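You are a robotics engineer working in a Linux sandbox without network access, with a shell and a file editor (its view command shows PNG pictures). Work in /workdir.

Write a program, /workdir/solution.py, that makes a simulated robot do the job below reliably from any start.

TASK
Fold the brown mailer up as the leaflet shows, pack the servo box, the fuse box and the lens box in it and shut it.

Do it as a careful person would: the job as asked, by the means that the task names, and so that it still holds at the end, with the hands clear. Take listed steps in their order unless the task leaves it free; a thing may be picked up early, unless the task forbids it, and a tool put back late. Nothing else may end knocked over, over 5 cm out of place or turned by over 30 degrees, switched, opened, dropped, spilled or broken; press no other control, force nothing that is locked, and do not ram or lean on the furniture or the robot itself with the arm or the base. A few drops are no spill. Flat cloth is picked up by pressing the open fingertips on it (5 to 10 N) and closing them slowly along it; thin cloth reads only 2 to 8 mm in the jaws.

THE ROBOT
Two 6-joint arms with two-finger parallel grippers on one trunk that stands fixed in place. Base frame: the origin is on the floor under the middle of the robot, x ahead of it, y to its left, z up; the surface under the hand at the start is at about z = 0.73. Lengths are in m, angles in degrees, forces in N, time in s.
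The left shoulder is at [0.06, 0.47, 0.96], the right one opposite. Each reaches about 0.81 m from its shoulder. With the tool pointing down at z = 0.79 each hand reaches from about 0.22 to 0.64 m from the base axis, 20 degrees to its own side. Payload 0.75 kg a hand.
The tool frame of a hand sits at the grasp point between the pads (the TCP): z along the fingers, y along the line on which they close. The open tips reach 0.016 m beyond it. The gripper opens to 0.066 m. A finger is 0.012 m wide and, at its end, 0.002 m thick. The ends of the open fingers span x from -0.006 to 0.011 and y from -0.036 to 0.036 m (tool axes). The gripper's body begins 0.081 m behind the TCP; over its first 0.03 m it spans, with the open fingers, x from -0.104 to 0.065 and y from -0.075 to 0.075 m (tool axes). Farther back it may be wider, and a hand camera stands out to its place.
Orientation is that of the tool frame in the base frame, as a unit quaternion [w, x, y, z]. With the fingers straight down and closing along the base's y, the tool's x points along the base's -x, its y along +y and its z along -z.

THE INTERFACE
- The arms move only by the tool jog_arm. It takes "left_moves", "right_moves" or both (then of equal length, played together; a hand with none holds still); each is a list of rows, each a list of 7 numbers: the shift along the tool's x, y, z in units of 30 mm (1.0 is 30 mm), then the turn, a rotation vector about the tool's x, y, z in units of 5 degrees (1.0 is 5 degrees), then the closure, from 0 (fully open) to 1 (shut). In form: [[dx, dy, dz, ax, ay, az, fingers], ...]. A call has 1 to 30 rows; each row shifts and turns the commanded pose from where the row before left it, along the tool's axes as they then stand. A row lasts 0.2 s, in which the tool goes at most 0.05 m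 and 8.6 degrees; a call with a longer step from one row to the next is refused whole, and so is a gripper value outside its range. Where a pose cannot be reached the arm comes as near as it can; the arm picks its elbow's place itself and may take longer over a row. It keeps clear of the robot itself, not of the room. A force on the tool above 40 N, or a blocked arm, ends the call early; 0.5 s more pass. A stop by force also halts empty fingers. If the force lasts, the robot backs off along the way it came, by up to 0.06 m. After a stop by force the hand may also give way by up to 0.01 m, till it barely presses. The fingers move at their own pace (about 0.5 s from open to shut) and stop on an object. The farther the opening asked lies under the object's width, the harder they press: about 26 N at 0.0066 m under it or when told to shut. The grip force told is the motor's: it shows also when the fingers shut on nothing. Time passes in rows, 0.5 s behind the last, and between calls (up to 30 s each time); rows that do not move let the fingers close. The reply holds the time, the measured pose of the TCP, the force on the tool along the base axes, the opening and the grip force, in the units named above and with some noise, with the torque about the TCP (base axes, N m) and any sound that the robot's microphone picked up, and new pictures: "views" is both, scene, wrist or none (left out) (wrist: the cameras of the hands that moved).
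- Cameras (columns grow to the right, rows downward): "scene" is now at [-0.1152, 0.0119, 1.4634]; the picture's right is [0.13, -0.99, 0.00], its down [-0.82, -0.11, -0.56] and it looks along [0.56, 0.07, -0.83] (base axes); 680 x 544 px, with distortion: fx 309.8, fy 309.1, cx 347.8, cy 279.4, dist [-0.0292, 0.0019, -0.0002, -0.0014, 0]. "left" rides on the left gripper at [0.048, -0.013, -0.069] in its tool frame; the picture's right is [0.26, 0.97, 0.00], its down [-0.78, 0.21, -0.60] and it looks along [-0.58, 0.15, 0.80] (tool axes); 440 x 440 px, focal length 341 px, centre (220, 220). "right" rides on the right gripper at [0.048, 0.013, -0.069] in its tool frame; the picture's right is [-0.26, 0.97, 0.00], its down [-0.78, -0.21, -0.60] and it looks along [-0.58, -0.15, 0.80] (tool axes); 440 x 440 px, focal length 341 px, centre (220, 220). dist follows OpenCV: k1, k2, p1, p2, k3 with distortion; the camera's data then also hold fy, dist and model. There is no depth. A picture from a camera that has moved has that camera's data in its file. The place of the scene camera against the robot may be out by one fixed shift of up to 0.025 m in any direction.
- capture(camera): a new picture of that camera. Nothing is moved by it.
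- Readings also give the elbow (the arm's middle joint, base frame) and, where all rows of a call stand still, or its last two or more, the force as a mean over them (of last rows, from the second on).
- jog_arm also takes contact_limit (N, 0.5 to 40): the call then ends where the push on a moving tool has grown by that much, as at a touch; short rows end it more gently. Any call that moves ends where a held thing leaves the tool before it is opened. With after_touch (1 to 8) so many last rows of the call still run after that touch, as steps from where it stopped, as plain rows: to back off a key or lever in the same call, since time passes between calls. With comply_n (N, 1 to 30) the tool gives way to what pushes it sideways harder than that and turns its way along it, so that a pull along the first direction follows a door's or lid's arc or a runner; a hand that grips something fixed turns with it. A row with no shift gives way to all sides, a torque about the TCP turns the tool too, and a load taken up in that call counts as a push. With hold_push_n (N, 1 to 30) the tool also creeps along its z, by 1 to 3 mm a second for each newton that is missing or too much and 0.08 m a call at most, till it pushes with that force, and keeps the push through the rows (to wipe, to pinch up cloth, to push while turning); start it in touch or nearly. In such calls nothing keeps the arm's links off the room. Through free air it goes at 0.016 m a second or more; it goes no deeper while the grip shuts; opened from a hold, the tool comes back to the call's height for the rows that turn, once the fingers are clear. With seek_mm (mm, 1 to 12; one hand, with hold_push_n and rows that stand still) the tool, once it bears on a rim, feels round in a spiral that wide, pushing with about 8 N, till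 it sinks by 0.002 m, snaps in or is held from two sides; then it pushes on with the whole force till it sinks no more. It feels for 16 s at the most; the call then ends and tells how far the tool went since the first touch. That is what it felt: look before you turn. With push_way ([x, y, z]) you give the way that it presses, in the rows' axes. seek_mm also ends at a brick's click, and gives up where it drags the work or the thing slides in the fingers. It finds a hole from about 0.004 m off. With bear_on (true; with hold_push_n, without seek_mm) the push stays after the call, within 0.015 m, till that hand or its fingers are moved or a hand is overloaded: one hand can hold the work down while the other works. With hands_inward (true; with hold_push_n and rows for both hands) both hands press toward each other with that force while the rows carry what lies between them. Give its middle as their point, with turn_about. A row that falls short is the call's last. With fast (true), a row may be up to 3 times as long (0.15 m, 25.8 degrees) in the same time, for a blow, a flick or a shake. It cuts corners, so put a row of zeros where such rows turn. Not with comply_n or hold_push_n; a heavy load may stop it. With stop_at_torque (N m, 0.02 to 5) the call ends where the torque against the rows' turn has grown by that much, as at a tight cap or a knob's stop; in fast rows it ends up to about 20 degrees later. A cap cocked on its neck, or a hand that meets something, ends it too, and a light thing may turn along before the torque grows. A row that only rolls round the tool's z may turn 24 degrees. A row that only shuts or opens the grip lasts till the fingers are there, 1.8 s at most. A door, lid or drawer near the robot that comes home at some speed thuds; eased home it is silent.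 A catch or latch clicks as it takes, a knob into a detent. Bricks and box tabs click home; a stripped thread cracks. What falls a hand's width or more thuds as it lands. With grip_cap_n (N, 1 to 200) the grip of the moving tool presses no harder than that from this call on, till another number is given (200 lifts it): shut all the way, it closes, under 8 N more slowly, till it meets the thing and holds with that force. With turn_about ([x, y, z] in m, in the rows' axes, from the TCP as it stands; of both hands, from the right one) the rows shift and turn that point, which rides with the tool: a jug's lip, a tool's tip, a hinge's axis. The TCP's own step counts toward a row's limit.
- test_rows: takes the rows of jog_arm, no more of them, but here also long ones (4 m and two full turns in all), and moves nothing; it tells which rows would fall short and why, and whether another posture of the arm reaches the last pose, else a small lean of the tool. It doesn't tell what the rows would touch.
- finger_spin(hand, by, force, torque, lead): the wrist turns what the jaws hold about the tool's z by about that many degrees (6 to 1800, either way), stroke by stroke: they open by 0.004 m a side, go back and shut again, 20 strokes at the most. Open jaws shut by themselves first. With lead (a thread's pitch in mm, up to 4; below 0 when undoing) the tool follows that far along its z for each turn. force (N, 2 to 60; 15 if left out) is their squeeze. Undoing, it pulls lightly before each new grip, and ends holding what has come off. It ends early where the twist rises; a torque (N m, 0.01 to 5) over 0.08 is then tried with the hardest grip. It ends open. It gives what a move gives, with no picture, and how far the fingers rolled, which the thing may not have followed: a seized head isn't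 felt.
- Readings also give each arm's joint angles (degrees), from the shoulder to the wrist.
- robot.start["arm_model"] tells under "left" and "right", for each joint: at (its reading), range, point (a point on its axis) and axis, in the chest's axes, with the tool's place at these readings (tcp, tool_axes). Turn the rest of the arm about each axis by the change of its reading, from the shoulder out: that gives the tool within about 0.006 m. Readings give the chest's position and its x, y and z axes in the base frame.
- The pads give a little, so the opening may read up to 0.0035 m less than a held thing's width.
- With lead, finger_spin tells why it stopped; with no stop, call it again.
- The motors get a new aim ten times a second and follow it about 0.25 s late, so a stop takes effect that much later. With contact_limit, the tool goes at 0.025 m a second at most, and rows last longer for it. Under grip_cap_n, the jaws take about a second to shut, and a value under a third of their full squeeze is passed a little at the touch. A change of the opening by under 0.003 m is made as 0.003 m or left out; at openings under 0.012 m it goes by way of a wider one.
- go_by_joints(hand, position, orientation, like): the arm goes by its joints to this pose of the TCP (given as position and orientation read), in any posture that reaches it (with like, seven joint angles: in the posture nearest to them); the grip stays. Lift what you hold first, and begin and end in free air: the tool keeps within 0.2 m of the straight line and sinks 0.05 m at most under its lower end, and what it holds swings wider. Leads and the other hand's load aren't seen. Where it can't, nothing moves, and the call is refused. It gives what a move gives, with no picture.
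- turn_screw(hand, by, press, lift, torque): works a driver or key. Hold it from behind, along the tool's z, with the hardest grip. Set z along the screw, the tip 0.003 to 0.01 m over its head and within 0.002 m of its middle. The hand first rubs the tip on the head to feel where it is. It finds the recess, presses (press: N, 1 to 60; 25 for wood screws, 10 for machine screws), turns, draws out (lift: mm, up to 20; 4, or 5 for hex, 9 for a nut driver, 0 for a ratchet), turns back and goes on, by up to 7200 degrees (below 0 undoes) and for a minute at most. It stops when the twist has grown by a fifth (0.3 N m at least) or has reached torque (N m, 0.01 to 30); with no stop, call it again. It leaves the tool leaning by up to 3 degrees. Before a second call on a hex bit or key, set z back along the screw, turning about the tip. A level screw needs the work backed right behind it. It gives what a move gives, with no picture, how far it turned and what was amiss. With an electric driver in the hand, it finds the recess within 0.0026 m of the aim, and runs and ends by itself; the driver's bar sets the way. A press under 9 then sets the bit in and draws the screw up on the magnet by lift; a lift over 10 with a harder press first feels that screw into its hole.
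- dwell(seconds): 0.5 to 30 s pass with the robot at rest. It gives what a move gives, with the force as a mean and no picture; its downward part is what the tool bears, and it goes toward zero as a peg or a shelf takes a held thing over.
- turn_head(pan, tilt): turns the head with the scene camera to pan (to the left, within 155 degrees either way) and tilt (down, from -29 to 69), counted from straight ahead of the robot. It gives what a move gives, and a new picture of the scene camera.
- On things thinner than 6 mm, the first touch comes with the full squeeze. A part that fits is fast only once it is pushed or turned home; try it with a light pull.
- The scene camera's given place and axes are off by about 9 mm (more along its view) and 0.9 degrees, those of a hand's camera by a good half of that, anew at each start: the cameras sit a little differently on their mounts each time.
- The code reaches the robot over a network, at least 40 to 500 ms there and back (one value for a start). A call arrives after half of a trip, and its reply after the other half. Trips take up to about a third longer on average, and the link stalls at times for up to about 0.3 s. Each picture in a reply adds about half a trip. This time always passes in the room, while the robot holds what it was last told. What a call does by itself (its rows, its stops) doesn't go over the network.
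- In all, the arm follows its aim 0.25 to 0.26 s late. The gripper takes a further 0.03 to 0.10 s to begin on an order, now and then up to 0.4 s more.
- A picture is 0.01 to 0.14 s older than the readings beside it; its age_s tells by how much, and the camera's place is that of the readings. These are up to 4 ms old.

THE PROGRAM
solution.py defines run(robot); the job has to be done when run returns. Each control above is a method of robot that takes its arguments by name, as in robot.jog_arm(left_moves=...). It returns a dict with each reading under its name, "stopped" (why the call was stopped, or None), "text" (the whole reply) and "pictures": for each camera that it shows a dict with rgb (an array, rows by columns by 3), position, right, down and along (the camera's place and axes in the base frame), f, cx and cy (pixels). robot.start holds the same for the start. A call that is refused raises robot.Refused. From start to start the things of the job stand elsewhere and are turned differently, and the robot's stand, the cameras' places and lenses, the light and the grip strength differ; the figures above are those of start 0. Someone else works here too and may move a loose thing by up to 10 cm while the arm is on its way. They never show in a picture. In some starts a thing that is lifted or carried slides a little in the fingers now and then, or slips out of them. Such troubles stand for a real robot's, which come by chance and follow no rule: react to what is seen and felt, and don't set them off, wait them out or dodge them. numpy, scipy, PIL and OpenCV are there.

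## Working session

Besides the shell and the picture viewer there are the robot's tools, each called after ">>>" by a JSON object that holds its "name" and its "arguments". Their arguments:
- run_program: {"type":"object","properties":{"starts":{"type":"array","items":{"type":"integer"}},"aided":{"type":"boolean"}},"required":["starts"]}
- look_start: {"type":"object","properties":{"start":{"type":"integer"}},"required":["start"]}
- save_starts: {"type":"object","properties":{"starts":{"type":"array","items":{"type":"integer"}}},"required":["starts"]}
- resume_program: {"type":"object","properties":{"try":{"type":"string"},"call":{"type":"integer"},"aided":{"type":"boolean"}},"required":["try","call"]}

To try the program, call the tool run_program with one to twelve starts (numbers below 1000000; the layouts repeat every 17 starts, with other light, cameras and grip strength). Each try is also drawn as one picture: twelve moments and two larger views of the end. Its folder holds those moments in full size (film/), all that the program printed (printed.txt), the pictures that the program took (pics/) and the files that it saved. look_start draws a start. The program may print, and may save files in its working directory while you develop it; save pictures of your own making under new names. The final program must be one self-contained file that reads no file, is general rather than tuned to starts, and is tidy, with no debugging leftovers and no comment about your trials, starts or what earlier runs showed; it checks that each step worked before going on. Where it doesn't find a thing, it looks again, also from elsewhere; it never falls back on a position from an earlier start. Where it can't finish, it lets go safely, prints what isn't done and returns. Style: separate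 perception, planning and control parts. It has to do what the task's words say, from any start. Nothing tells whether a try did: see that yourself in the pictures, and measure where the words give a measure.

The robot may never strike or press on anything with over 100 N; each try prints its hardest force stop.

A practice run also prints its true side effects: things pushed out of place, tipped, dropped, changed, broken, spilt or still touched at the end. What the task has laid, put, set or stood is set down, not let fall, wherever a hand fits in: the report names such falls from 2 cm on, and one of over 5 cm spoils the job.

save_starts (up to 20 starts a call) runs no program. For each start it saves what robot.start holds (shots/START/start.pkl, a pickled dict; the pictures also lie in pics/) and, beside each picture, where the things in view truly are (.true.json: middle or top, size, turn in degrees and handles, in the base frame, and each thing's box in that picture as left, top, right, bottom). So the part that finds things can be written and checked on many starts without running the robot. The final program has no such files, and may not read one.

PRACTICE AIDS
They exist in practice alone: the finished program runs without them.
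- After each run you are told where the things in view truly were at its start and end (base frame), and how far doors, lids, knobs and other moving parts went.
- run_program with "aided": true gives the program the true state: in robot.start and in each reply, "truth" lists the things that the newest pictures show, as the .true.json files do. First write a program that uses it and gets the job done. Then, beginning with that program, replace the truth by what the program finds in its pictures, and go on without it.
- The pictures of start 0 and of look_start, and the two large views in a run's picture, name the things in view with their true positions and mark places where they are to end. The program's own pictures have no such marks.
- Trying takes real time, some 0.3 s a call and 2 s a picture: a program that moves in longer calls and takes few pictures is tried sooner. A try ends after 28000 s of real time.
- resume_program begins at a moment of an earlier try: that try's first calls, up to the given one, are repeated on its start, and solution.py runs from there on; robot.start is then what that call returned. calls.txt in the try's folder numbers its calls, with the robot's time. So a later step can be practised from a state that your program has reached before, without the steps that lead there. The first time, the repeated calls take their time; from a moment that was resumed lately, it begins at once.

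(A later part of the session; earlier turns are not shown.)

```bash
cd /workdir; cat src/k_control.py src/m_skills.py
```

```text
# ----------------------------------------------------------------------------
# Control
# ----------------------------------------------------------------------------

SAG_PER_METRE = np.radians([0, 2.65, 1.3, 5.5, 5.5, 0])
UNLOADED_PLAY = np.radians([0.3, 0.22, 0.29, 0.22, 0.13, 0.34])
JOINT_STIFFNESS = vec(55, 265, 227, 37, 37, 10)
JOINT_RANGE = np.radians([(-174.5, -103.5, 2.5, -174.5, -104.5, -174.5), (174.5, 69.5, 177.5, 174.5, 125.5, 174.5)])


def sag_at(hand, joints):
    """How far the hand's weight turns each joint."""
    tool, axes, pivots, directions = chain(hand, joints)
    return SAG_PER_METRE * (directions * np.cross(tool - 0.12 * axes[:, 2] - pivots, -Z)).sum(1)


def blend(a, b, share):
    swing = from_rotvec(share * to_rotvec(a.axes.T @ b.axes))
    return Pose(a.position + share * (b.position - a.position), a.axes @ swing, b.grip)


def steps_between(a, b, step, step_angle):
    angle = np.degrees(np.linalg.norm(to_rotvec(a.axes.T @ b.axes)))
    return max(1, int(np.ceil(max(np.linalg.norm(b.position - a.position) / step, angle / step_angle) - 1e-6)))


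def subdivide(paths, step, step_angle):
    """The paths of one or two hands, cut together into short steps; their first poses are left out."""
    length = max(len(path) for path in paths.values())
    paths = {hand: path + path[-1:] * (length - len(path)) for hand, path in paths.items()}
    fine = {hand: [] for hand in paths}
    for k in range(1, length):
        count = max(steps_between(path[k - 1], path[k], step, step_angle) for path in paths.values())
        for hand, path in paths.items():
            fine[hand] += [blend(path[k - 1], path[k], (i + 1) / count) for i in range(count)]
    return fine


def jog_row(a, b):
    shift = a.axes.T @ (b.position - a.position) / 0.03
    swing = np.degrees(to_rotvec(a.axes.T @ b.axes)) / 5
    return [float(value) for value in (*shift, *swing, b.grip)]


class Arm:
    """What an arm was last told: the true pose wanted, and the command that makes up for its errors.

    `push` is the force that the hand is to exert at `pusher`, a point in the tool's frame.
    """

    def __init__(self, hand, goal, command, joints):
        self.hand, self.goal, self.command, self.joints = hand, goal, command, joints
        self.slack, self.push, self.pusher = np.zeros(6), np.zeros(3), TIP
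        self.carrying = False

    def command_for(self, pose, belief):
        zeros, foot = belief.x[ZEROS[self.hand]], belief.x[FOOT[self.hand]]
        true = inverse_kinematics(self.hand, pose.position - foot, pose.axes, self.joints + zeros)
        if true is None:
            raise NoWay(f"the {self.hand} arm cannot reach {np.round(pose.position, 3)}")
        tool, axes, pivots, directions = chain(self.hand, true)
        torques = (directions * np.cross(tool + axes @ self.pusher - pivots, self.push)).sum(1)
        joints, sag = true - zeros + torques / JOINT_STIFFNESS, sag_at(self.hand, true)
        play = UNLOADED_PLAY + 0.42 * np.abs(sag)
        self.slack = np.clip(self.slack + 6 * (joints - self.joints), -play, play)
        self.joints, self.goal = joints, pose
        wanted = joints + self.slack - sag
        allowed = np.clip(wanted, *JOINT_RANGE)
        if np.abs(wanted - allowed).max() > np.radians(4):
            raise NoWay(f"a joint of the {self.hand} arm is at its end")
        return Pose(*chain(self.hand, allowed)[:2], pose.grip)


class Rig:
    """Moves the hands in true coordinates, with the calibration held in the belief."""

    def __init__(self, robot):
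        self.robot, self.reply, self.belief, self.arms = robot, robot.start, Belief(), {}
        self.clicks, self.last_moved = 0, "left"
        for hand in SIDE:
            self.resync(hand, self.resting_command(hand, 0.0))

    def call(self, name, **arguments):
        try:
            reply = getattr(self.robot, name)(**arguments)
        except self.robot.Refused as refusal:
            raise Failure(f"{name} was refused ({refusal})") from refusal
        self.clicks += str(reply.get("heard")).count("click")
        self.reply = {**self.reply, "pictures": {}, "heard": None, **reply}
        return self.reply

    def resting_command(self, hand, grip):
        """The command that keeps an arm where it is; a stop leaves both arms with theirs."""
        joints = read_joints(self.reply, hand)
        return Pose(*chain(hand, joints - 0.8 * sag_at(hand, joints))[:2], grip)

    def resync(self, hand, command):
        """Takes the arm to be where it is wanted, under a given command."""
        self.arms[hand] = Arm(hand, self.pose(hand, command.grip), command, read_joints(self.reply, hand))

    def pose(self, hand, grip=None):
        tool = self.belief.arm(hand, read_joints(self.reply, hand))[:2]
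        return Pose(*tool, self.arms[hand].goal.grip if grip is None else grip)

    def goal(self, hand):
        return self.arms[hand].goal

    def opening(self, hand):
        return self.reply[hand + "_gripper_width"]

    def grips(self, hand):
        return self.goal(hand).grip == 1 and self.opening(hand) > MM

    def tip(self, hand, finger=0):
        position, axes, _ = self.pose(hand)
        return position + axes @ (TIP + Y * finger * self.opening(hand) / 2)

    def torque(self, hand):
        return vec(*self.reply[hand + "_wrist_torque"])

    def lag(self, hand):
        return self.pose(hand).position - self.goal(hand).position

    def jump(self, hand, pose):
        """Goes by the joints to a pose in free air; the wrist is then unwound and the command is known exactly."""
        x, y, z, w = map(float, Rotation.from_matrix(pose.axes).as_quat())
        self.call("go_by_joints", hand=hand, position=pose.position.tolist(), orientation=[w, x, y, z],
                  like=joint_readings(hand, upright_joints(hand, pose.position, pose.axes)))
        self.resync(hand, pose._replace(grip=self.goal(hand).grip))

    def move(self, paths, step=0.03, step_angle=6.5, hold=0, **options):
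        """Moves one or both hands along straight lines through poses."""
        wanted = subdivide({h: [self.goal(h)] + list(path) for h, path in paths.items()}, step, step_angle)
        arms = {h: copy.copy(self.arms[h]) for h in paths}
        commands = {h: [arms[h].command_for(pose, self.belief) for pose in path] for h, path in wanted.items()}
        self.arms.update(arms)
        self.follow({h: path + path[-1:] * hold for h, path in commands.items()}, options)

    def follow(self, commands, options):
        while any(commands.values()):
            commands = subdivide({h: [self.arms[h].command] + path for h, path in commands.items()}, 0.048, 8.4)
            played = self.play({h: path[:30] for h, path in commands.items()}, options)
            commands = {h: path[played:] for h, path in commands.items()}

    def play(self, commands, options):
        """Sends one call's worth of commands and tells how many of them were carried out."""
        rows = {h + "_moves": [jog_row(a, b) for a, b in zip([self.arms[h].command] + path, path)]
                for h, path in commands.items()}
        reply = self.call("jog_arm", **rows, **options)
        row = re.search(r"stopped in row (\d+)", reply["text"])
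        played = int(row.group(1)) if row else max(len(path) for path in commands.values())
        for hand, path in commands.items():
            self.arms[hand].command, self.last_moved = path[played - 1], hand
        stop = reply["stopped"] or ("out of reach" if "out of reach" in reply["text"] else "")
        if "left the tool" in stop and not any(self.arms[hand].carrying for hand in commands):
            self.take_up_again()
        elif stop:
            for hand in SIDE:
                self.resync(hand, self.resting_command(hand, self.arms[hand].command.grip))
            raise Failure(f"a move was cut short ({stop})")
        return played

    def take_up_again(self):
        """Restores the commands after a harmless stop."""
        commands = {hand: [arm.command] for hand, arm in self.arms.items()}
        for hand, arm in self.arms.items():
            arm.command = self.resting_command(hand, arm.command.grip)
        self.follow(commands, {})

    def go(self, hand, *poses, **options):
        self.move({hand: poses}, **options)

    def shift(self, hand, by, **options):
        self.go(hand, shifted(self.goal(hand), by), **options)

    def grip(self, hand, grip, hold=2, **options):
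        self.go(hand, self.goal(hand)._replace(grip=grip), hold=hold, **options)

    def land(self, hand, pose, step=0.004, **options):
        """Goes slowly to a nearby pose, making up for how far the hand now is beside its goal."""
        self.go(hand, shifted(pose, -self.lag(hand) * (1, 1, 0)), step=step, **options)

    def back_out(self, hand, distance, **options):
        self.shift(hand, -distance * self.goal(hand).axes[:, 2], **options)

    def exert(self, hand, force, finger=0, at=TIP):
        """Sets the force that a point of a finger is to exert in the moves that follow."""
        self.arms[hand].push = np.zeros(3) + force
        self.arms[hand].pusher = at + Y * finger * self.opening(hand) / 2

    def press(self, hand, force, finger=0):
        """Makes a hand push down with a force where it stands; 0 lets go."""
        start = self.arms[hand].push
        for share in (0.4, 1.0) if force else (1.0,):
            self.exert(hand, start + share * (-Z * force - start), finger)
            self.go(hand, self.goal(hand))

    def pressing(self, hand):
        return self.arms[hand].push.any()

    def wait(self, seconds):
        for waited in range(0, seconds, 30):
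            self.call("dwell", seconds=min(30, seconds - waited))

    def view(self, camera):
        return View(camera, self.call("capture", camera=camera))


FREE_GRIP = {"grip_cap_n": 200}
TOWING_PUSH = 11


class Skills:
    """Looking, travelling and holding: what all steps of the job are made of."""

    def __init__(self, robot):
        self.rig = Rig(robot)
        self.belief = self.rig.belief
        self.bay, self.boxes, self.last_views = None, {}, {}
        self.failed_grasps = {name: [] for name in BOX_SIZE}
        self.former = {}  # the angles that folds had before the latest work on them

    def view(self, camera):
        self.last_views[camera] = self.rig.view(camera)
        return self.last_views[camera]

    def look(self, *hands, slip=0.7 * MM, earlier=()):
        """Updates the belief from the scene camera and some hands' cameras; the mailer may have moved by `slip`."""
        self.belief.unsettle(slip, 0.7)
        outcome = updated(self.belief, [*map(self.view, ("scene", *hands)), *earlier], self.former)
        self.belief.adopt(outcome.belief)
        return outcome

    def visit_vantage(self, hand, hinges, prior, earlier):
        """Takes a hand's camera, if it can, to where it sees some hinges best, from another side than `earlier`."""
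        joints = {h: read_joints(self.rig.reply, h) for h in SIDE}
        view = self.last_views[hand].imagined(joints, {h: self.rig.opening(h) for h in SIDE})
        doubtful = self.belief.copy()
        doubtful.cov = prior.cov
        for pose in best_vantages(doubtful, self.obstacles(hand), view, hinges, earlier)[:6]:
            with contextlib.suppress(NoWay):
                self.travel(hand, pose, hold=2)
                return True
        return False

    def measure(self, hand, hinges, least=2):
        """Looks at some hinges till their angles are known; where there is room, from at least so many sides."""
        prior, views = self.belief.copy(), []
        while len(views) < 4 and self.visit_vantage(hand, hinges, prior, views):
            self.belief.adopt(prior)
            missed = self.look(hand, slip=3 * MM, earlier=views).missed
            views.append(self.last_views[hand])
            if all(self.belief.knows(name) and len(views) >= least + (name in missed) for name in hinges):
                break
        if not all(map(self.belief.knows, hinges)):
            raise Failure(f"the {hinges[0]} part is not to be seen")
        self.former = {}

    def obstacles(self, hand, belief=None, without=None, load=(), other_at_home=False):
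        other = OTHER[hand]
        pose = home(other) if other_at_home else self.rig.pose(other)
        clouds = [box_cloud(box) for box in self.boxes.values() if box.name != without]
        clouds.append(arm_cloud(other, upright_joints(other, pose.position, pose.axes), pose.grip))
        return Obstacles(hand, (belief or self.belief).frames(), self.bay, np.vstack(clouds), load)

    def both_obstacles(self, **options):
        """The obstacles for each hand while the other is at home."""
        return {hand: self.obstacles(hand, other_at_home=True, **options) for hand in SIDE}

    def travel(self, hand, goal, **options):
        if self.rig.pressing(hand):
            self.retire(hand)
        route = plan_route(self.obstacles(hand), self.rig.goal(hand), goal, waypoints(self.belief, hand))
        self.rig.go(hand, *route, **options)

    def approach(self, hand, plan, back=0.06):
        """Travels to just before the pose that plan() gives, looks again from there, and moves in."""
        for _ in range(3):
            pose = off_table(plan())
            self.travel(hand, above(pose, back), hold=2, **FREE_GRIP)
            self.look(hand)
            if np.linalg.norm(off_table(plan()).position - pose.position) < 0.012:
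                pose = off_table(plan())
                self.rig.go(hand, above(pose, back), pose)
                return
        raise Failure("the mailer does not stay in its place")

    def retire(self, hand, back=0.06):
        """Lifts a hand off what it bears on or holds."""
        self.rig.exert(hand, 0)
        if self.rig.grips(hand):
            self.rig.grip(hand, grip_for(self.rig.opening(hand) / MM + 20), **FREE_GRIP)
        pose = self.rig.goal(hand)
        self.rig.go(hand, shifted(pose, 8 * MM * Z), above(pose, back))

    def go_home(self, hand):
        if np.linalg.norm(self.rig.goal(hand).position - home(hand).position) > 0.03:
            self.travel(hand, home(hand), **FREE_GRIP)

    def let_go(self):
        """Frees both hands from wherever a step has left them, and takes them home."""
        for hand in (self.rig.last_moved, OTHER[self.rig.last_moved]):
            self.rig.exert(hand, 0)
            with contextlib.suppress(Failure):
                if self.rig.tip(hand)[2] < TABLE + 0.2:
                    self.rig.grip(hand, grip_for(self.rig.opening(hand) / MM + 10), **FREE_GRIP)
                    self.rig.shift(hand, 0.012 * Z, hold=1)
                    self.rig.back_out(hand, 0.06, step=0.012)
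            with contextlib.suppress(Failure):
                self.travel(hand, home(hand), **FREE_GRIP)
            self.rig.jump(hand, home(hand))

    def ensure(self, aim, done, act, tries=3):
        """Acts till an aim is seen to be reached; after a mishap the hands let go and all is looked at anew."""
        for _ in range(tries):
            if done():
                return
            try:
                act()
            except Failure as failure:
                print(f"While trying to {aim}: {failure}.")
                self.let_go()
                self.look(slip=0.01)
        if not done():
            raise Failure(f"could not {aim}")

    @contextlib.contextmanager
    def folding(self, outcomes):
        """Work on hinges: afterwards they are expected at the given (angle, spread), or after a mishap anywhere."""
        before = {name: self.belief.fold(name) for name in outcomes}
        self.former = {name: angle for name, angle in before.items() if abs(outcomes[name][0] - angle) > 12}
        try:
            yield
        except Failure:
            for name, (angle, spread) in outcomes.items():
                self.belief.expect(name, (angle + before[name]) / 2, max(spread, abs(angle - before[name]) / 3))
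            raise
        for name, (angle, spread) in outcomes.items():
            self.belief.expect(name, angle, spread)

    def bear_on(self, hand, plan, force, finger=0, back=0.06):
        """Sets fingertips on the place that plan() gives and keeps pressing there."""
        if not self.rig.pressing(hand):
            self.approach(hand, lambda: shifted(plan(), 8 * MM * Z), back)
            self.rig.land(hand, plan())
            self.rig.press(hand, force, finger)

    def anchor(self, hand):
        """Holds the blank down with both fingers, rocking the hand till they bear alike."""
        rig = self.rig
        if not rig.pressing(hand):
            self.bear_on(hand, lambda: anchor_pose(self.belief, hand), 20)
            self.belief.doubt(hand + " inner", 4)
            for _ in range(4):
                pose = rig.goal(hand)
                axis = unit(np.cross(pose.axes[:, 1], Z))
                torque = rig.torque(hand) @ axis
                if abs(torque) < 0.22:
                    break
                rig.go(hand, swung(pose, pose.position + pose.axes @ TIP, axis, np.clip(0.8 * torque, -0.6, 0.6)), hold=2)

    def tow(self, place):
        """Slides the mailer toward a place under a fingertip of each hand."""
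        rig = self.rig
        holds, place = tow_plan(self.belief, self.both_obstacles, place)
        for hand in SIDE:
            self.go_home(hand)
        for hand, hold in holds.items():
            self.bear_on(hand, lambda: towing_pose(self.belief, hand, hold), TOWING_PUSH)
        start, offsets = self.belief.x[POSE].copy(), {hand: np.zeros(3) for hand in SIDE}
        held = {hand: rig.goal(hand)._replace(position=rig.pose(hand).position) for hand in SIDE}
        self.belief.x[POSE] = place
        self.belief.loosen(POSE, (5 * MM, 5 * MM, 0.04))
        for leg in np.split(np.linspace(start, place, 11)[1:], (4, 7, 9)):
            paths = {hand: [towed(held[hand], start, step) for step in leg] for hand in SIDE}
            for hand, path in paths.items():
                rig.exert(hand, TOWING_PUSH * (0.33 * unit(path[-1].position - rig.pose(hand).position) - Z))
            rig.move({hand: [shifted(pose, offsets[hand]) for pose in paths[hand]] for hand in SIDE}, step=0.008)
            for hand, path in paths.items():
                offsets[hand] += 0.8 * (path[-1].position - rig.pose(hand).position) * (1, 1, 0)
        for hand in SIDE:
            rig.exert(hand, -TOWING_PUSH * Z)
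        rig.move({hand: [shifted(rig.goal(hand), rig.lag(hand))] for hand in SIDE})
        for hand in SIDE:
            self.retire(hand)
        self.look(*SIDE)

    def bend(self, hand, hinge, top, pose, panel, force, seconds):
        """Pushes a hinge over to an angle, holds it there till the crease has set, and eases off."""
        rig = self.rig

        def normal(angle):
            return inner_normal(self.belief, panel, {hinge: angle})

        def short_of(angle):
            return shifted(pose(angle), -0.012 * normal(angle))

        self.approach(hand, lambda: short_of(self.belief.fold(hinge)))
        angles = np.linspace(self.belief.fold(hinge), top, 2 + int((top - self.belief.fold(hinge)) / 6))
        try:
            for part in np.array_split(angles, 2):
                rig.exert(hand, force * normal(part[-1]))
                rig.go(hand, *map(pose, part), step=0.012, step_angle=3)
            rig.wait(seconds)
        finally:
            reached = min(angles, key=lambda angle: np.linalg.norm(pose(angle).position - rig.goal(hand).position))
            end = max(angles[0], 0.55 * reached - 15)
            rig.exert(hand, 0)
            rig.go(hand, *map(pose, np.linspace(reached, end, 6)), short_of(end), step=0.015)
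        self.retire(hand)


class Boxes(Skills):
    """Finding and moving the small boxes."""

    def standing_height(self, place):
        frames, point = self.belief.frames(), vec(*place[:2], TABLE + CARD)[None]
        return CARD if min(panel_gap(frames, name, point) for name in PANELS) < 2 * MM else 0.0

    def sight_box(self, hand, name, near):
        """Updates a box's place from a hand's camera; tells whether the box is near that place."""
        box = fit_box(self.belief, self.view(hand), name, near, self.standing_height(near))
        if box and box.place[1] < self.bay.left + 0.08:
            self.boxes[name] = box
            return True
        return False

    def inspect(self, name, near):
        """Looks closely at a place where a box may be."""
        target = vec(*near[:2], TABLE + BOX_HEIGHT)
        hands = sorted(SIDE, key=lambda hand: np.linalg.norm(target - SHOULDER[hand]))
        for hand, spin in itertools.product(hands[:1 + (abs(near[1]) < 0.1)], (0, 150)):
            pose = vantage_near(self.obstacles(hand), target, 0.2, 0, -20 * (spin > 0) + 20 * (spin == 0), spin, 0.025)
            if pose is not None:
                with contextlib.suppress(NoWay):
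                    self.travel(hand, pose, hold=2)
                    if self.sight_box(hand, name, target):
                        return True
        return False

    def search_views(self):
        """Views of the bay: the scene camera's with the arms out of its way, then the hands' from above."""
        for hand in SIDE:
            self.go_home(hand)
        yield self.view("scene")
        middle = (self.bay.left + self.bay.right) / 2
        for hand, x, y in itertools.product(SIDE, (0.27, 0.46), (0.22, 0.05)):
            pose = vantage_near(self.obstacles(hand), vec(x, middle + SIDE[hand] * y, TABLE), 0.32, 0, 10, 90)
            if pose is not None:
                self.go_home(OTHER[hand])
                self.travel(hand, pose, hold=2)
                yield self.view(hand)

    def find_box(self, name):
        last, tried = self.boxes.pop(name, None), []
        centre = last.place[:2] if last else vec(0.38, (self.bay.left + self.bay.right) / 2)
        for view in self.search_views():
            spots = spot_boxes(self.belief, view, name, self.bay)
            for spot in sorted(spots, key=lambda spot: np.linalg.norm(spot - centre) + (spot[1] > self.bay.left)):
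                taken = [box.place[:2] for box in self.boxes.values()]
                if all(np.linalg.norm(spot - other) > 0.015 for other in tried + taken):
                    if self.inspect(name, spot):
                        return
                    tried.append(spot)
        raise Failure(f"the {name} box is not to be seen")

    def box(self, name):
        if name not in self.boxes:
            self.find_box(name)
        return self.boxes[name]

    def check_boxes(self, names):
        """Finds those of some boxes again that the scene camera does not show where they were."""
        view = self.view("scene")
        for name in names:
            box = self.boxes.get(name)
            spots = spot_boxes(self.belief, view, name, self.bay)
            if box is None or not (any(np.linalg.norm(spot - box.place[:2]) < 0.015 for spot in spots)
                                   or self.inspect(name, box.place)):
                self.find_box(name)

    def grasps(self, name):
        """The grasps for a box; for one at the bay's border they may reach over it."""
        box = self.box(name)
        grasps = rated_grasps(box, self.both_obstacles(without=name))
        if not grasps:
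            self.bay.clearings.append(box.place)
            grasps = rated_grasps(box, self.both_obstacles(without=name))
        return {grasp: room / (1 + self.failed_grasps[name].count(grasp)) for grasp, room in grasps.items()}

    def holds(self, hand, width):
        return width - 4.5 * MM < self.rig.opening(hand) < width + 2 * MM

    def pick(self, name, grasp):
        """Grips a box, if it is still where the grasp was planned; tells whether it does."""
        rig, hand, planned = self.rig, grasp.hand, self.boxes[name]
        self.go_home(OTHER[hand])
        self.travel(hand, hover_pose(planned, grasp), hold=2, **FREE_GRIP)
        if not self.sight_box(hand, name, planned.place):
            self.find_box(name)
            return False
        turned = wrap(self.boxes[name].yaw - planned.yaw, 180)
        box = self.boxes[name] = self.boxes[name]._replace(yaw=planned.yaw + turned)
        if abs(turned) > 8 or np.linalg.norm(box.place - planned.place) > 8 * MM:
            return False
        pose = grasp_pose(box, grasp)
        rig.go(hand, shifted(pose, 0.025 * Z), hold=1)
        rig.land(hand, pose, step=0.006, hold=1)
        if rig.lag(hand)[2] < 4 * MM:
            rig.grip(hand, 1.0, hold=4, grip_cap_n=15)
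            if self.holds(hand, grasp_width(box, grasp)):
                return True
            rig.grip(hand, pose.grip, **FREE_GRIP)
        rig.go(hand, shifted(pose, 0.025 * Z), hover_pose(box, grasp))
        return False

    def transfer(self, name, grasp, target, inside=False):
        """Carries a box, low over the table, to a target and sees where it has come to stand."""
        self.failed_grasps[name].append(tuple(grasp))
        if not self.pick(name, grasp):
            return
        rig, hand, box = self.rig, grasp.hand, self.boxes[name]
        held = grasp_pose(box, grasp)
        obstacles = self.obstacles(hand, without=name, load=(box_cloud(box) - held.position) @ held.axes)
        over, down = (pose._replace(grip=1.0) for pose in (way_in(target, grasp, inside), grasp_pose(target, grasp)))
        stops = [shifted(held, 0.025 * Z)._replace(grip=1.0), over]
        beside = shifted(down, self.belief.point(-20, SIDE[hand] * 160, 28) - target.place)
        if inside and obstacles.room_at(beside) > CLEARANCE:
            stops.insert(1, beside)
        try:
            route = [pose for a, b in zip(stops, stops[1:])
                     for pose in plan_route(obstacles, a, b, waypoints(self.belief, hand))]
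            rig.arms[hand].carrying = True
            rig.go(hand, stops[0], step=0.012)
            rig.go(hand, *route, hold=2)
            if not self.holds(hand, grasp_width(box, grasp)):
                raise Failure(f"the {name} box has slipped out")
            down = shifted(down, -rig.lag(hand) * (1, 1, 0))
            rig.go(hand, shifted(down, 6 * MM * Z), step=0.015)
            rig.go(hand, down, step=0.003, hold=1)
        except Failure:
            del self.boxes[name]
            if rig.arms[hand].carrying and self.holds(hand, grasp_width(box, grasp)):
                rig.go(hand, *plan_route(obstacles, rig.goal(hand), stops[0], waypoints(self.belief, hand)), hold=1)
                rig.land(hand, held._replace(grip=1.0), hold=1)
            raise
        finally:
            rig.arms[hand].carrying = False
        self.boxes[name], self.failed_grasps[name] = target, []
        rig.grip(hand, grasp_pose(target, grasp, 5).grip, **FREE_GRIP)
        rig.go(hand, way_in(target, grasp, inside), *([] if inside else [hover_pose(target, grasp)]), step=0.02, hold=2)
        if not (self.sight_box(hand, name, target.place) or self.inspect(name, target.place)):
            self.find_box(name)

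    def park(self, names, zones, later=None):
        """Moves one of some boxes out of some zones, if it may be to where it is no hindrance later and easy to pack."""
        packing = supposed(self.belief, work_places(self.bay)[1], OPEN_BOX) if later else self.belief
        for name in names:
            plan = parking_plan(self.box(name), self.grasps(name), self.bay, self.both_obstacles(without=name), zones, later,
                                slot(packing, name), self.both_obstacles(belief=packing, without=name))
            if plan:
                return self.transfer(name, *plan)
        raise NoWay(f"no free place for the {' or '.join(names)} box")

    def make_room(self, needed, later):
        """Clears the outlines `needed` of boxes, and as far as there is room also those needed `later`."""
        def standing_in(zones):
            return [name for name in BOX_SIZE if zones.gap(self.box(name)) < 2 * MM]

        needed, later = Zones(needed), Zones(later)
        self.check_boxes(BOX_SIZE)
        self.ensure("move the boxes out of the way", lambda: not standing_in(needed),
                    lambda: self.park(standing_in(needed), needed, later), tries=8)
```

```bash
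cd /workdir; cat src/g_poses.py src/h_layout.py
```

```text
def pushing_pose(belief, hinge, angle, spot, axes, grip=1.0, finger=0, panel=None, folds=None):
    """The pose whose fingers hold a hinge at an angle by bearing on a panel's outer face.

    The fingertip is near `spot` (flat u, v in mm); where the finger's flank would meet the panel first,
    the hand stands back by that much.
    """
    panel = panel or hinge
    rotation, shift = belief.frames({**(folds or {}), hinge: angle})[panel]
    pose = at_tip(rotation @ vec(*spot, 0) * MM + shift, axes, grip, finger)
    flat = (finger_cloud(pose, finger) - shift) @ rotation
    intrusion = flat[beside_panel(panel, flat) < 1.5 * MM, 2].max(initial=0)
    return pose._replace(position=pose.position - intrusion * rotation[:, 2])


def inner_normal(belief, panel, folds):
    return belief.frames(folds)[panel][0][:, 2]


def anchor_pose(belief, hand):
    """Both open fingers on a flat side wall, which keeps the blank from sliding and from turning."""
    u = np.clip(284 - belief.point(0, SIDE[hand] * 180, 0)[0] / MM, 0, 38)
    return at_tip(belief.point(u, SIDE[hand] * 151, 5), belief.axes @ attitude(hand, 32, 0, -90), grip_for(min(66, 104 - 2 * u)))


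TowHold = namedtuple("TowHold", "panel u v angles")


def towing_pose(belief, hand, hold):
    """The fingertips together on a flat panel; the hand's attitude does not follow the mailer's."""
    return at_tip(belief.point(hold.u, SIDE[hand] * hold.v, 5), attitude(hand, *hold.angles), 0.94)


def towed(pose, start, end):
    """Where a hand goes when the spot under its fingertips goes with the mailer from one place to another."""
    spot = (pose.position + pose.axes @ TIP - vec(*start[:2], 0)) * (1, 1, 0)
    return shifted(pose, vec(*(end - start)[:2], 0) + turn(Z, end[2] - start[2]) @ spot - spot)


Nip = namedtuple("Nip", "panel spot finger tilt roll gap push squeeze")
NIP_LEVEL = -3.6  # the roll at which one finger stands on the card and the other just bears on the table


def nip_for(hand, part):
    """How a hand creases up a flat panel; `finger` is the one that stands on the card."""
    s = SIDE[hand]
    return {"inner": Nip(hand + " inner", (0, 216 * s), -s, 0, 42, 5, 15, 6),
            "wing": Nip(hand + " wing", (184, 132.4 * s), -s, -28, 33, 8, 15, 6),
            "flat front": Nip("front", (-115.7, -35 * s), s, -12, 28, 3.5, 19, 11),
            "front": Nip("front", (-115.7, -35 * s), s, -25, 40, 3.5, 19, 12)}[part]


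def nip_axes(outward, nip, roll):
    closing = -nip.finger * outward
    upright = np.array([np.cross(closing, -Z), closing, -Z]).T
    return rot(np.cross(outward, Z), roll) @ rot(closing, nip.tilt) @ upright


def tilt_rise(nip):
    """How much higher the middle of a tilted fingertip is than its lower corner."""
    return 5.75 * MM * abs(np.sin(np.radians(nip.tilt)))


def nip_pose(belief, nip, roll, opening=FULL_OPENING):
    """One finger stands on the card behind a hinge, the other at the panel's edge; a roll lifts that edge."""
    outward = belief.axes @ PANELS[nip.panel].outward
    foot = belief.point(*nip.spot, 3.3) - (FULL_OPENING - nip.gap * MM) * outward
    rise = tilt_rise(nip) + 2.5 * MM * np.sin(np.radians(roll))
    return at_tip(foot + Z * rise, nip_axes(outward, nip, roll), grip_for(opening / MM), nip.finger)


def curl_pose(belief, nip, start, angle):
    """The outer finger of the nip, turning the front wall over from the angle `start`."""
    inward = belief.axes @ X
    roll, tilt, under = (np.interp(angle, (55, 90), ends)
                         for ends in ((0, -12), (nip.tilt, -18), (59 * np.sin(np.radians(start)) - 4, 21)))
    downward, nip = rot(belief.axes @ Y, max(angle, 84 + roll)) @ inward, nip._replace(tilt=tilt)
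    point = belief.point(*nip.spot, 0, "front", {"front": angle}) + under * MM * downward
    grip = np.interp(angle, (min(start, 70), 80), (0, 0.5))
    return at_tip(point + Z * tilt_rise(nip), nip_axes(-inward, nip, roll), grip, -nip.finger)


def scoop_pose(belief, hand, v):
    """The hand leaning over, its lower finger on the table, to slide under a wing."""
    s = SIDE[hand]
    return at_tip(belief.point(184, s * v, 4.5), belief.axes @ attitude(hand, 52), 0.0, s)


def wing_hold_pose(belief, hand, back, grip=1.0):
    """The hand holding a wing while the back wall, and the lid with it, stand at an angle."""
    s, wing, along = SIDE[hand], hand + " wing", scoop_pose(belief, hand, 0).axes[:, 2]
    closing = -unit(np.cross(along, belief.axes @ rot(-Y, back) @ X))
    folds = {"back": back, wing: np.degrees(np.arctan(np.tan(np.radians(36)) * np.cos(np.radians(back))))}
    axes = np.array([np.cross(closing, along), closing, along]).T
    pose = at_tip(belief.point(184, s * 110, 1.5, wing, folds), axes, grip, s)
    hinge = belief.point(184, s * 82, 1.5, wing, folds), belief.frames(folds)[wing][0] @ PANELS[wing].axis
    return swung(pose, *hinge, np.interp(back, (50, 100), (0, -12)))


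def back_push_pose(belief, hand, angle):
    """Shut fingers turning the back wall by the tuck."""
    axes = belief.axes @ attitude(hand, np.interp(angle, (95, 135), (45, 20)))
    return pushing_pose(belief, "back", angle, (np.interp(angle, (60, 130), (235, 248)), SIDE[hand] * 55), axes, panel="tuck")


def ear_push_pose(belief, hand, wall, angle):
    """Shut fingers turning an ear in; that first draws its wall upright, and then pushes it back out."""
    share, pushed_out = angle / 150, 90 if wall in belief.settled else 68
    dragged = np.interp(angle, (0, 40, 90, 150), (belief.fold(wall), 90, 90, pushed_out))
    if wall == "front":
        u, angles = -77, (45 - 5 * share, 3 + 10 * share, -25)
    else:
        u, angles = 85, (53 - 10 * share, -1 - 32 * share, 40)
    axes = belief.axes @ attitude(hand, *angles)
    return pushing_pose(belief, f"{hand} {wall} ear", angle, (u, SIDE[hand] * 128), axes, folds={wall: dragged})


UPRIGHT = 88  # the angle of front and back wall at which a side wall rolls freely over their ears


def floor_hold_pose(belief, hand):
    """The fingertips together on the floor, clear of the far side wall's swing."""
    return at_tip(belief.point(-4, SIDE[hand] * 22, 5), belief.axes @ attitude(hand, 15, -10, -90), 0.94)


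def ear_span_pose(belief, hand, walls, start):
    """The fingers lying across the sloping tops of a side's two ears, like the keystone of an arch.

    Their opening then sets the angles `walls` of front and back wall, which stood at `start` when the fingers landed.
    """
    s, along = SIDE[hand], np.interp(np.mean(start), (60, 74), (45, 37))
    folds = dict(zip(("front", "back"), walls))
    front, back = (belief.point(way * (130.8 - 0.635 * along), s * (89.7 + along), 1.5, f"{hand} {wall} ear", folds)
                   for way, wall in zip((-1, 1), folds))
    run, _, rise = belief.axes.T @ (back - front)
    axes = belief.axes @ attitude(hand, 62, -np.degrees(np.arctan2(rise, run)), 90)
    return Pose((front + back) / 2 - axes @ vec(10.6, 0, 7) * MM, axes, grip_for(np.hypot(run, rise) / MM - 12.4))


WALL_LIFTING = (  # outer, top and inner fold; the finger's reach past the inner hinge; lean, pitch, spin; opening; u; push
    (0, 0, 20, 52, 44, 0, 90, 40, 16, 0),
    (0, 3, 46, 50, 46, 0, 90, 40, 16, 1),
    (2, 4, 46, 34, 46, 0, 90, 40, 0, 1),
    (3, 4, 46, 19, 46, 0, 90, 40, 0, 1),
    (20, 7, 36, 19, 48, 0, 90, 40, 0, 2),
    (48, 8, 34, 20, 45, 0, 90, 40, 0, 2),
    (88, 8, 34, 22, 40, 0, 90, 40, 0, 2),
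    (62, 4, 28, 22, 42, 0, 90, 40, 0, 1),
    (40, 0, 20, 22, 44, 0, 90, 40, 0, 0))
WALL_ROLLING = (
    (90, 6, 34, 6, 12, -19, 180, 34, 8, 3),
    (91, 40, 40, 6, 8, -22, 180, 34, 8, 9),
    (91, 68, 40, 7, 3, -24, 180, 34, 8, 7),
    (91, 88, 42, 9, 0, -24, 180, 34, 8, 4),
    (90, 94, 48, 27, 0, -24, 180, 38, 8, 2),
    (90, 96, 60, 52, 0, -24, 180, 38, 8, 1))


def wall_hinges(hand):
    return [f"{hand} {part}" for part in ("outer", "top", "inner")]


def locked_folds(hand):
    """The angles at which a locked side wall holds itself, its ears and the walls that they hang on."""
    return {**dict(zip(wall_hinges(hand), (90, 86, 94))), f"{hand} front ear": 90, f"{hand} back ear": 90, "front": 89, "back": 90}


def lifting_keys(belief, hand):
    """Key values for sliding a finger under a side wall's edge, swinging the wall up and letting it spring back."""
    keys = np.array(WALL_LIFTING, float)
    keys[0, :3] = [belief.fold(name) for name in wall_hinges(hand)] - vec(0, 0, 3)
    keys[1:7, :3] = np.maximum(keys[1:7, :3], keys[0, :3] + (0, 0, 12))
    return keys


def rolling_keys(belief, hand):
    """Key values for pushing a half-raised side wall upright and rolling it over its ears."""
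    folds, keys = vec(*map(belief.fold, wall_hinges(hand))), np.array(WALL_ROLLING, float)
    keys[:, 1:3] = np.maximum(keys[:, 1:3], folds[1:])
    keys[0, -1] = np.interp(folds.sum(), (100, 150), (3, 6))
    rising = np.repeat(keys[:1], 2, 0)
    rising[:, :3] = folds, (folds + keys[0, :3]) / 2
    for column, values in zip((4, 5, 6), ((36, 26, 17, 12), (-3, -8, -14, -19), (115, 135, 160, 180))):
        rising[:, column] = np.interp(rising[:, :3].sum(1), (60, 75, 100, 130), values)
    return np.vstack([rising, keys])


def wall_pose(belief, hand, keys):
    """The finger that lifts a side wall or rolls it over its ears, and the direction in which it pushes."""
    *angles, reach, lean, pitch, spin, opening, u, _ = keys
    folds, inner, s = dict(zip(wall_hinges(hand), angles)), hand + " inner", SIDE[hand]
    axes = belief.axes @ attitude(hand, lean, pitch, spin)
    pose = pushing_pose(belief, inner, folds[inner], (u, s * (159 + reach)), axes, grip_for(opening), s, folds=folds)
    return off_table(pose, 1.5 * MM), inner_normal(belief, inner, folds)


def over_wall_pose(belief, hand, u, v, z, opening):
    return at_tip(belief.point(u, SIDE[hand] * v, z), belief.axes @ attitude(hand, 0, -24, 180), grip_for(opening))


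def wall_pinch_pose(belief, hand, opening):
    """The jaws round a rolled side wall at this opening, the outer finger at the outer wall."""
    return over_wall_pose(belief, hand, 8, 94.5 - opening / 2, 12, opening)


def inside_hold_pose(belief, hand, box):
    """Shut fingers on a packed box, which holds the mailer down."""
    spot = box.place + belief.axes @ vec(*{"left": (-6, -10), "right": (8, 8)}[hand], 0) * MM
    return at_tip(spot + Z * (BOX_HEIGHT + 2 * MM), belief.axes @ attitude(hand, 0, -29, 180))


def wall_hold_pose(belief, hand):
    """One finger on top of a side wall, the hand leaning out of the lid's way."""
    s = SIDE[hand]
    return at_tip(belief.point(0, s * 89.5, 62.3), belief.axes @ attitude(hand, 55), 0.55, -s)


def tuck_hold_pose(belief, hand, angle, grip=1.0):
    point = belief.point(256, SIDE[hand] * 58, 1.5, "tuck", {"tuck": angle})
    return at_tip(point, belief.axes @ attitude(hand, 72, -angle, -90), grip)


def wing_pose(belief, hand, angle):
    """One finger behind the lid, the other folding a wing toward it."""
    s, opening = SIDE[hand], np.interp(angle, (0, 100, 120, 140, 160, 175), (52, 48, 41, 30, 19, 9))
    axes = belief.axes @ attitude(hand, 70, 0, -90)
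    return pushing_pose(belief, hand + " wing", angle, (172, s * 120), axes, grip_for(opening), s)


def crease_pose(belief, hand, lid, tuck):
    """The fingers on the root of the tuck, drawing the lid forward."""
    share = np.clip((lid + tuck - 60) / 116, 0, 1)
    axes = belief.axes @ attitude(hand, 35 - 28 * share, -5 - 44 * share)
    return pushing_pose(belief, "tuck", tuck, (238.5, -SIDE[hand] * 30), axes, 0.94, folds={"lid": lid})


def straddle_pose(belief, hand, lid, tuck, reach=31):
    """One finger on the tuck and one on the lid, astride their crease."""
    s, opening = SIDE[hand], 2 * reach * np.cos(np.radians(tuck / 2)) + 3.3
    axes = belief.axes @ attitude(hand, 12, 90 - lid - tuck / 2, 90)
    return pushing_pose(belief, "tuck", tuck, (225.5 + reach, -s * 30), axes, grip_for(opening), -s, folds={"lid": lid})


def lid_press_pose(belief, hand, lid, opening=52, pitch=-12):
    s, axes = SIDE[hand], belief.axes @ attitude(hand, 12, pitch, 90)
    return pushing_pose(belief, "lid", lid, (194.5, -s * 30), axes, grip_for(opening), s)


def work_places(bay):
    """Where the mailer is to lie (x, y, yaw): while it is flat, and once its back wall is up."""
    y = np.clip(0, bay.right + 0.245, bay.right + 0.31)
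    return vec(min(0.28, bay.far - 0.29), y, 0), vec(0.38, y, 0)


def supposed(belief, place, folds=()):
    """The belief with the mailer at another place and, where given, with other folds."""
    other = belief.copy()
    other.x[POSE] = place
    for name in folds:
        other.x[FOLD[name]] = np.radians(folds[name])
    return other


def lies_at(belief, place, distance, degrees):
    off = belief.x[POSE] - place
    return np.hypot(*off[:2]) < distance and abs(off[2]) < np.radians(degrees)


def tow_holds(belief, hand):
    spots = [(hand + " outer", 0, 135), (hand + " outer", 40, 135), (hand + " outer", 20, 132), (hand + " outer", 0, 122),
             (hand + " back ear", 86, 118), (hand + " wing", 175, 105), ("lid", 190, 55), ("back", 86, 55), ("floor", 0, 55)]
    return [TowHold(*spot, angles) for spot in spots if all(abs(belief.fold(name)) < 4 for name in lineage(spot[0]))
            for angles in ((32, 0, -90), (25, 0, 0), (15, 15, 90), (25, 25, -90), (15, -15, 90), (20, 10, 0))]


def tow_plan(belief, obstacles_with, place):
    """A hold on the mailer for each hand, and how far toward a place they can tow it."""
    def poses(hand, hold):
        return [above(towing_pose(belief, hand, hold))] + [towing_pose(step, hand, hold) for step in way]

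    def fits(hand, hold):
        return all(around[hand].room_at(pose, table=False) > 7 * MM
                   for around, pose in zip(obstacles[:1] + obstacles, poses(hand, hold)))

    def apart(holds):
        return all(cKDTree(body_cloud(left)).query(body_cloud(right))[0].min() > 0.03
                   for left, right in zip(*map(poses, SIDE, holds)))

    start = belief.x[POSE]
    for share in (1, 0.5, 0.25):
        way = [supposed(belief, start + k * share * (place - start)) for k in (0, 0.25, 0.5, 0.75, 1)]
        obstacles = [obstacles_with(belief=step) for step in way]
        options = [[hold for hold in tow_holds(belief, hand) if fits(hand, hold)] for hand in SIDE]
        for holds in itertools.product(*options):
            if apart(holds):
                return dict(zip(SIDE, holds)), way[-1].x[POSE]
    raise NoWay("the hands cannot reach the mailer to tow it")


FLAT_WORK_ROOM = ((-30, 30, -245, 245), (150, 218, 130, 245))  # rectangles of u and v; v counts toward the lead hand
UPRIGHT_WORK_ROOM = ((-170, 62, -225, 225), (-110, 100, -172, 172), (-25, 65, -260, 260))


def lead_hand(bay):
    """The hand that reaches best over the middle of the work."""
    return "left" if work_places(bay)[0][1] > -0.03 else "right"


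def work_room(bay, place, rectangles):
    """The outlines of the room that the hands need on the table round the mailer."""
    scale = vec(1, SIDE[lead_hand(bay)]) * MM
    return [place[:2] + np.array([(u0, v0), (u1, v0), (u1, v1), (u0, v1)]) * scale for u0, u1, v0, v1 in rectangles]


def swept_room(belief, place):
    """The outlines that the mailer's low panels pass through on the way to a place."""
    return [outline[:, :2] for step in np.linspace(belief.x[POSE], place, 12)
            for outline in panel_outlines(supposed(belief, step).frames()).values()
            if outline[:, 2].min() < TABLE + 0.025]


class Zones:
    """Parts of the table that are to be free of boxes."""

    def __init__(self, outlines):
        self.grid = TableMap(2 * MM, (0, -0.6), (0.8, 1.3))
        free = np.ones(self.grid.places.shape[:2], np.uint8)
        for outline in outlines:
            cv2.fillPoly(free, [self.cells(outline)[:, ::-1].astype(np.int32)], 0)
        self.distance = cv2.distanceTransform(free, cv2.DIST_L2, 5) * self.grid.cell

    def cells(self, points):
        return np.round((points[:, :2] - self.grid.places[0, 0]) / self.grid.cell).astype(int)

    def gap(self, box):
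        return self.distance[tuple(self.cells(box_rim(box)).T)].min()


def box_rim(box):
    shares = np.array([(a, b, 0) for a in (-0.5, -0.25, 0, 0.25, 0.5) for b in (-0.5, 0, 0.5)])
    return box.place + (shares * BOX_SIZE[box.name]) @ rot(Z, box.yaw).T


Grasp = namedtuple("Grasp", "hand quarter tilt")  # with an even quarter turn the jaws span the box's width
GRASPS = list(itertools.starmap(Grasp, itertools.product(SIDE, range(4), (0, 10, 18, 26, -12, -24))))
HOVER = 0.07
SLOTS = {"servo": (6, -32, 0), "fuse": (26, 25, 90), "lens": (-19, 25, 90)}  # u, v, yaw
OPEN_BOX = {"front": 90, "back": 90, **{f"{side} {part}": 90 for side in SIDE
                                        for part in ("front ear", "back ear", "outer", "top", "inner")}}


def grasp_width(box, grasp):
    return BOX_SIZE[box.name][1 - grasp.quarter % 2]


def grasp_pose(box, grasp, play=18):
    """The hand round a box with its jaws `play` millimetres wider than the box."""
    axes = rot(Z, box.yaw + 90 * grasp.quarter) @ DOWN @ rot(Y, grasp.tilt)
    return at_tip(box.place + 7 * MM * Z, axes, grip_for(grasp_width(box, grasp) / MM + play))


def hover_pose(box, grasp):
    """From where the hand's camera looks at a box that it is to grip or has set down."""
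    pose = grasp_pose(box, grasp)
    return shifted(pose, -HOVER * pose.axes[:, 2])


def way_in(box, grasp, inside):
    """From where a box is lowered to its place, and to where the hand backs off."""
    pose = grasp_pose(box, grasp, 5)
    return shifted(pose, -0.085 * pose.axes[:, 2] if inside else 0.03 * Z)


def slot(belief, name):
    u, v, yaw = SLOTS[name]
    return Box(name, belief.point(u, v, CARD / MM), np.degrees(belief.x[2]) + yaw)


def is_packed(belief, box):
    return np.all(np.abs((box_rim(box) - belief.point(4, 0, 0)) @ belief.axes[:, :2]) < vec(48, 74) * MM)


def rated_grasps(box, obstacles, grasps=GRASPS):
    """The grasps that fit round a box where it stands, each with the room that it has."""
    rated = {}
    for grasp in grasps:
        pose = grasp_pose(box, grasp)
        room = min(obstacles[grasp.hand].room_at(stop, table=False) for stop in (pose, shifted(pose, 0.03 * Z), hover_pose(box, grasp)))
        if room > 4 * MM:
            rated[grasp] = min(room, (FULL_OPENING - grasp_width(box, grasp)) / 2)
    return rated


def best_transfer(grasps, target, obstacles, inside):
    """Of some rated grasps, the one with the most room for setting the box down at a target: (grasp, target) or None.

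    The target may come back turned by half a turn.
    """
    best, most = None, 2 * MM
    for (grasp, room), half_turn in itertools.product(grasps.items(), (0, 180)):
        turned = target._replace(yaw=target.yaw + half_turn)
        for pose in (grasp_pose(turned, grasp, 5), way_in(turned, grasp, inside)):
            room = min(room, 0.02, obstacles[grasp.hand].room_at(pose, table=False)) if room > most else room
        if room > most:
            best, most = (grasp, turned), room
    return best


def parking_plan(box, grasps, bay, obstacles, zones, later, target, packing_obstacles):
    """A grasp and a place outside some zones for a box, or None.

    Near places are preferred, those outside the zones `later`, and those from which one grasp takes the box to its target.
    """
    packing = [grasp for grasp in GRASPS if best_transfer({grasp: 1}, target, packing_obstacles, True)]
    places = [Box(box.name, vec(x, y, TABLE), yaw) for x in np.arange(bay.far - 0.03, 0.22, -0.0125)
              for y in np.arange(bay.right + 0.032, bay.left - 0.02, 0.0125) for yaw in (0, 90, 45, 135)]
    costed = [(np.linalg.norm(place.place - box.place) + 0.3 * bool(later and later.gap(place) < 6 * MM), place)
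              for place in places if within_bay(bay, box_rim(place)) and zones.gap(place) > 6 * MM]
    best, least = None, np.inf
    for cost, place in sorted(costed, key=lambda item: item[0]):
        if cost < min(least, 0.75) and abs(place.place[1] - box.place[1]) < 0.3:
            cost += 0 if rated_grasps(place, packing_obstacles, packing) else 0.2 if later else np.inf
            transfer = cost < least and best_transfer(grasps, place, obstacles, False)
            if transfer:
                best, least = transfer, cost
    return best


def within_bay(bay, points):
    return np.all((points[:, :2] > (0.2, bay.right + 0.012)) & (points[:, :2] < (bay.far - 0.008, bay.left)))
```

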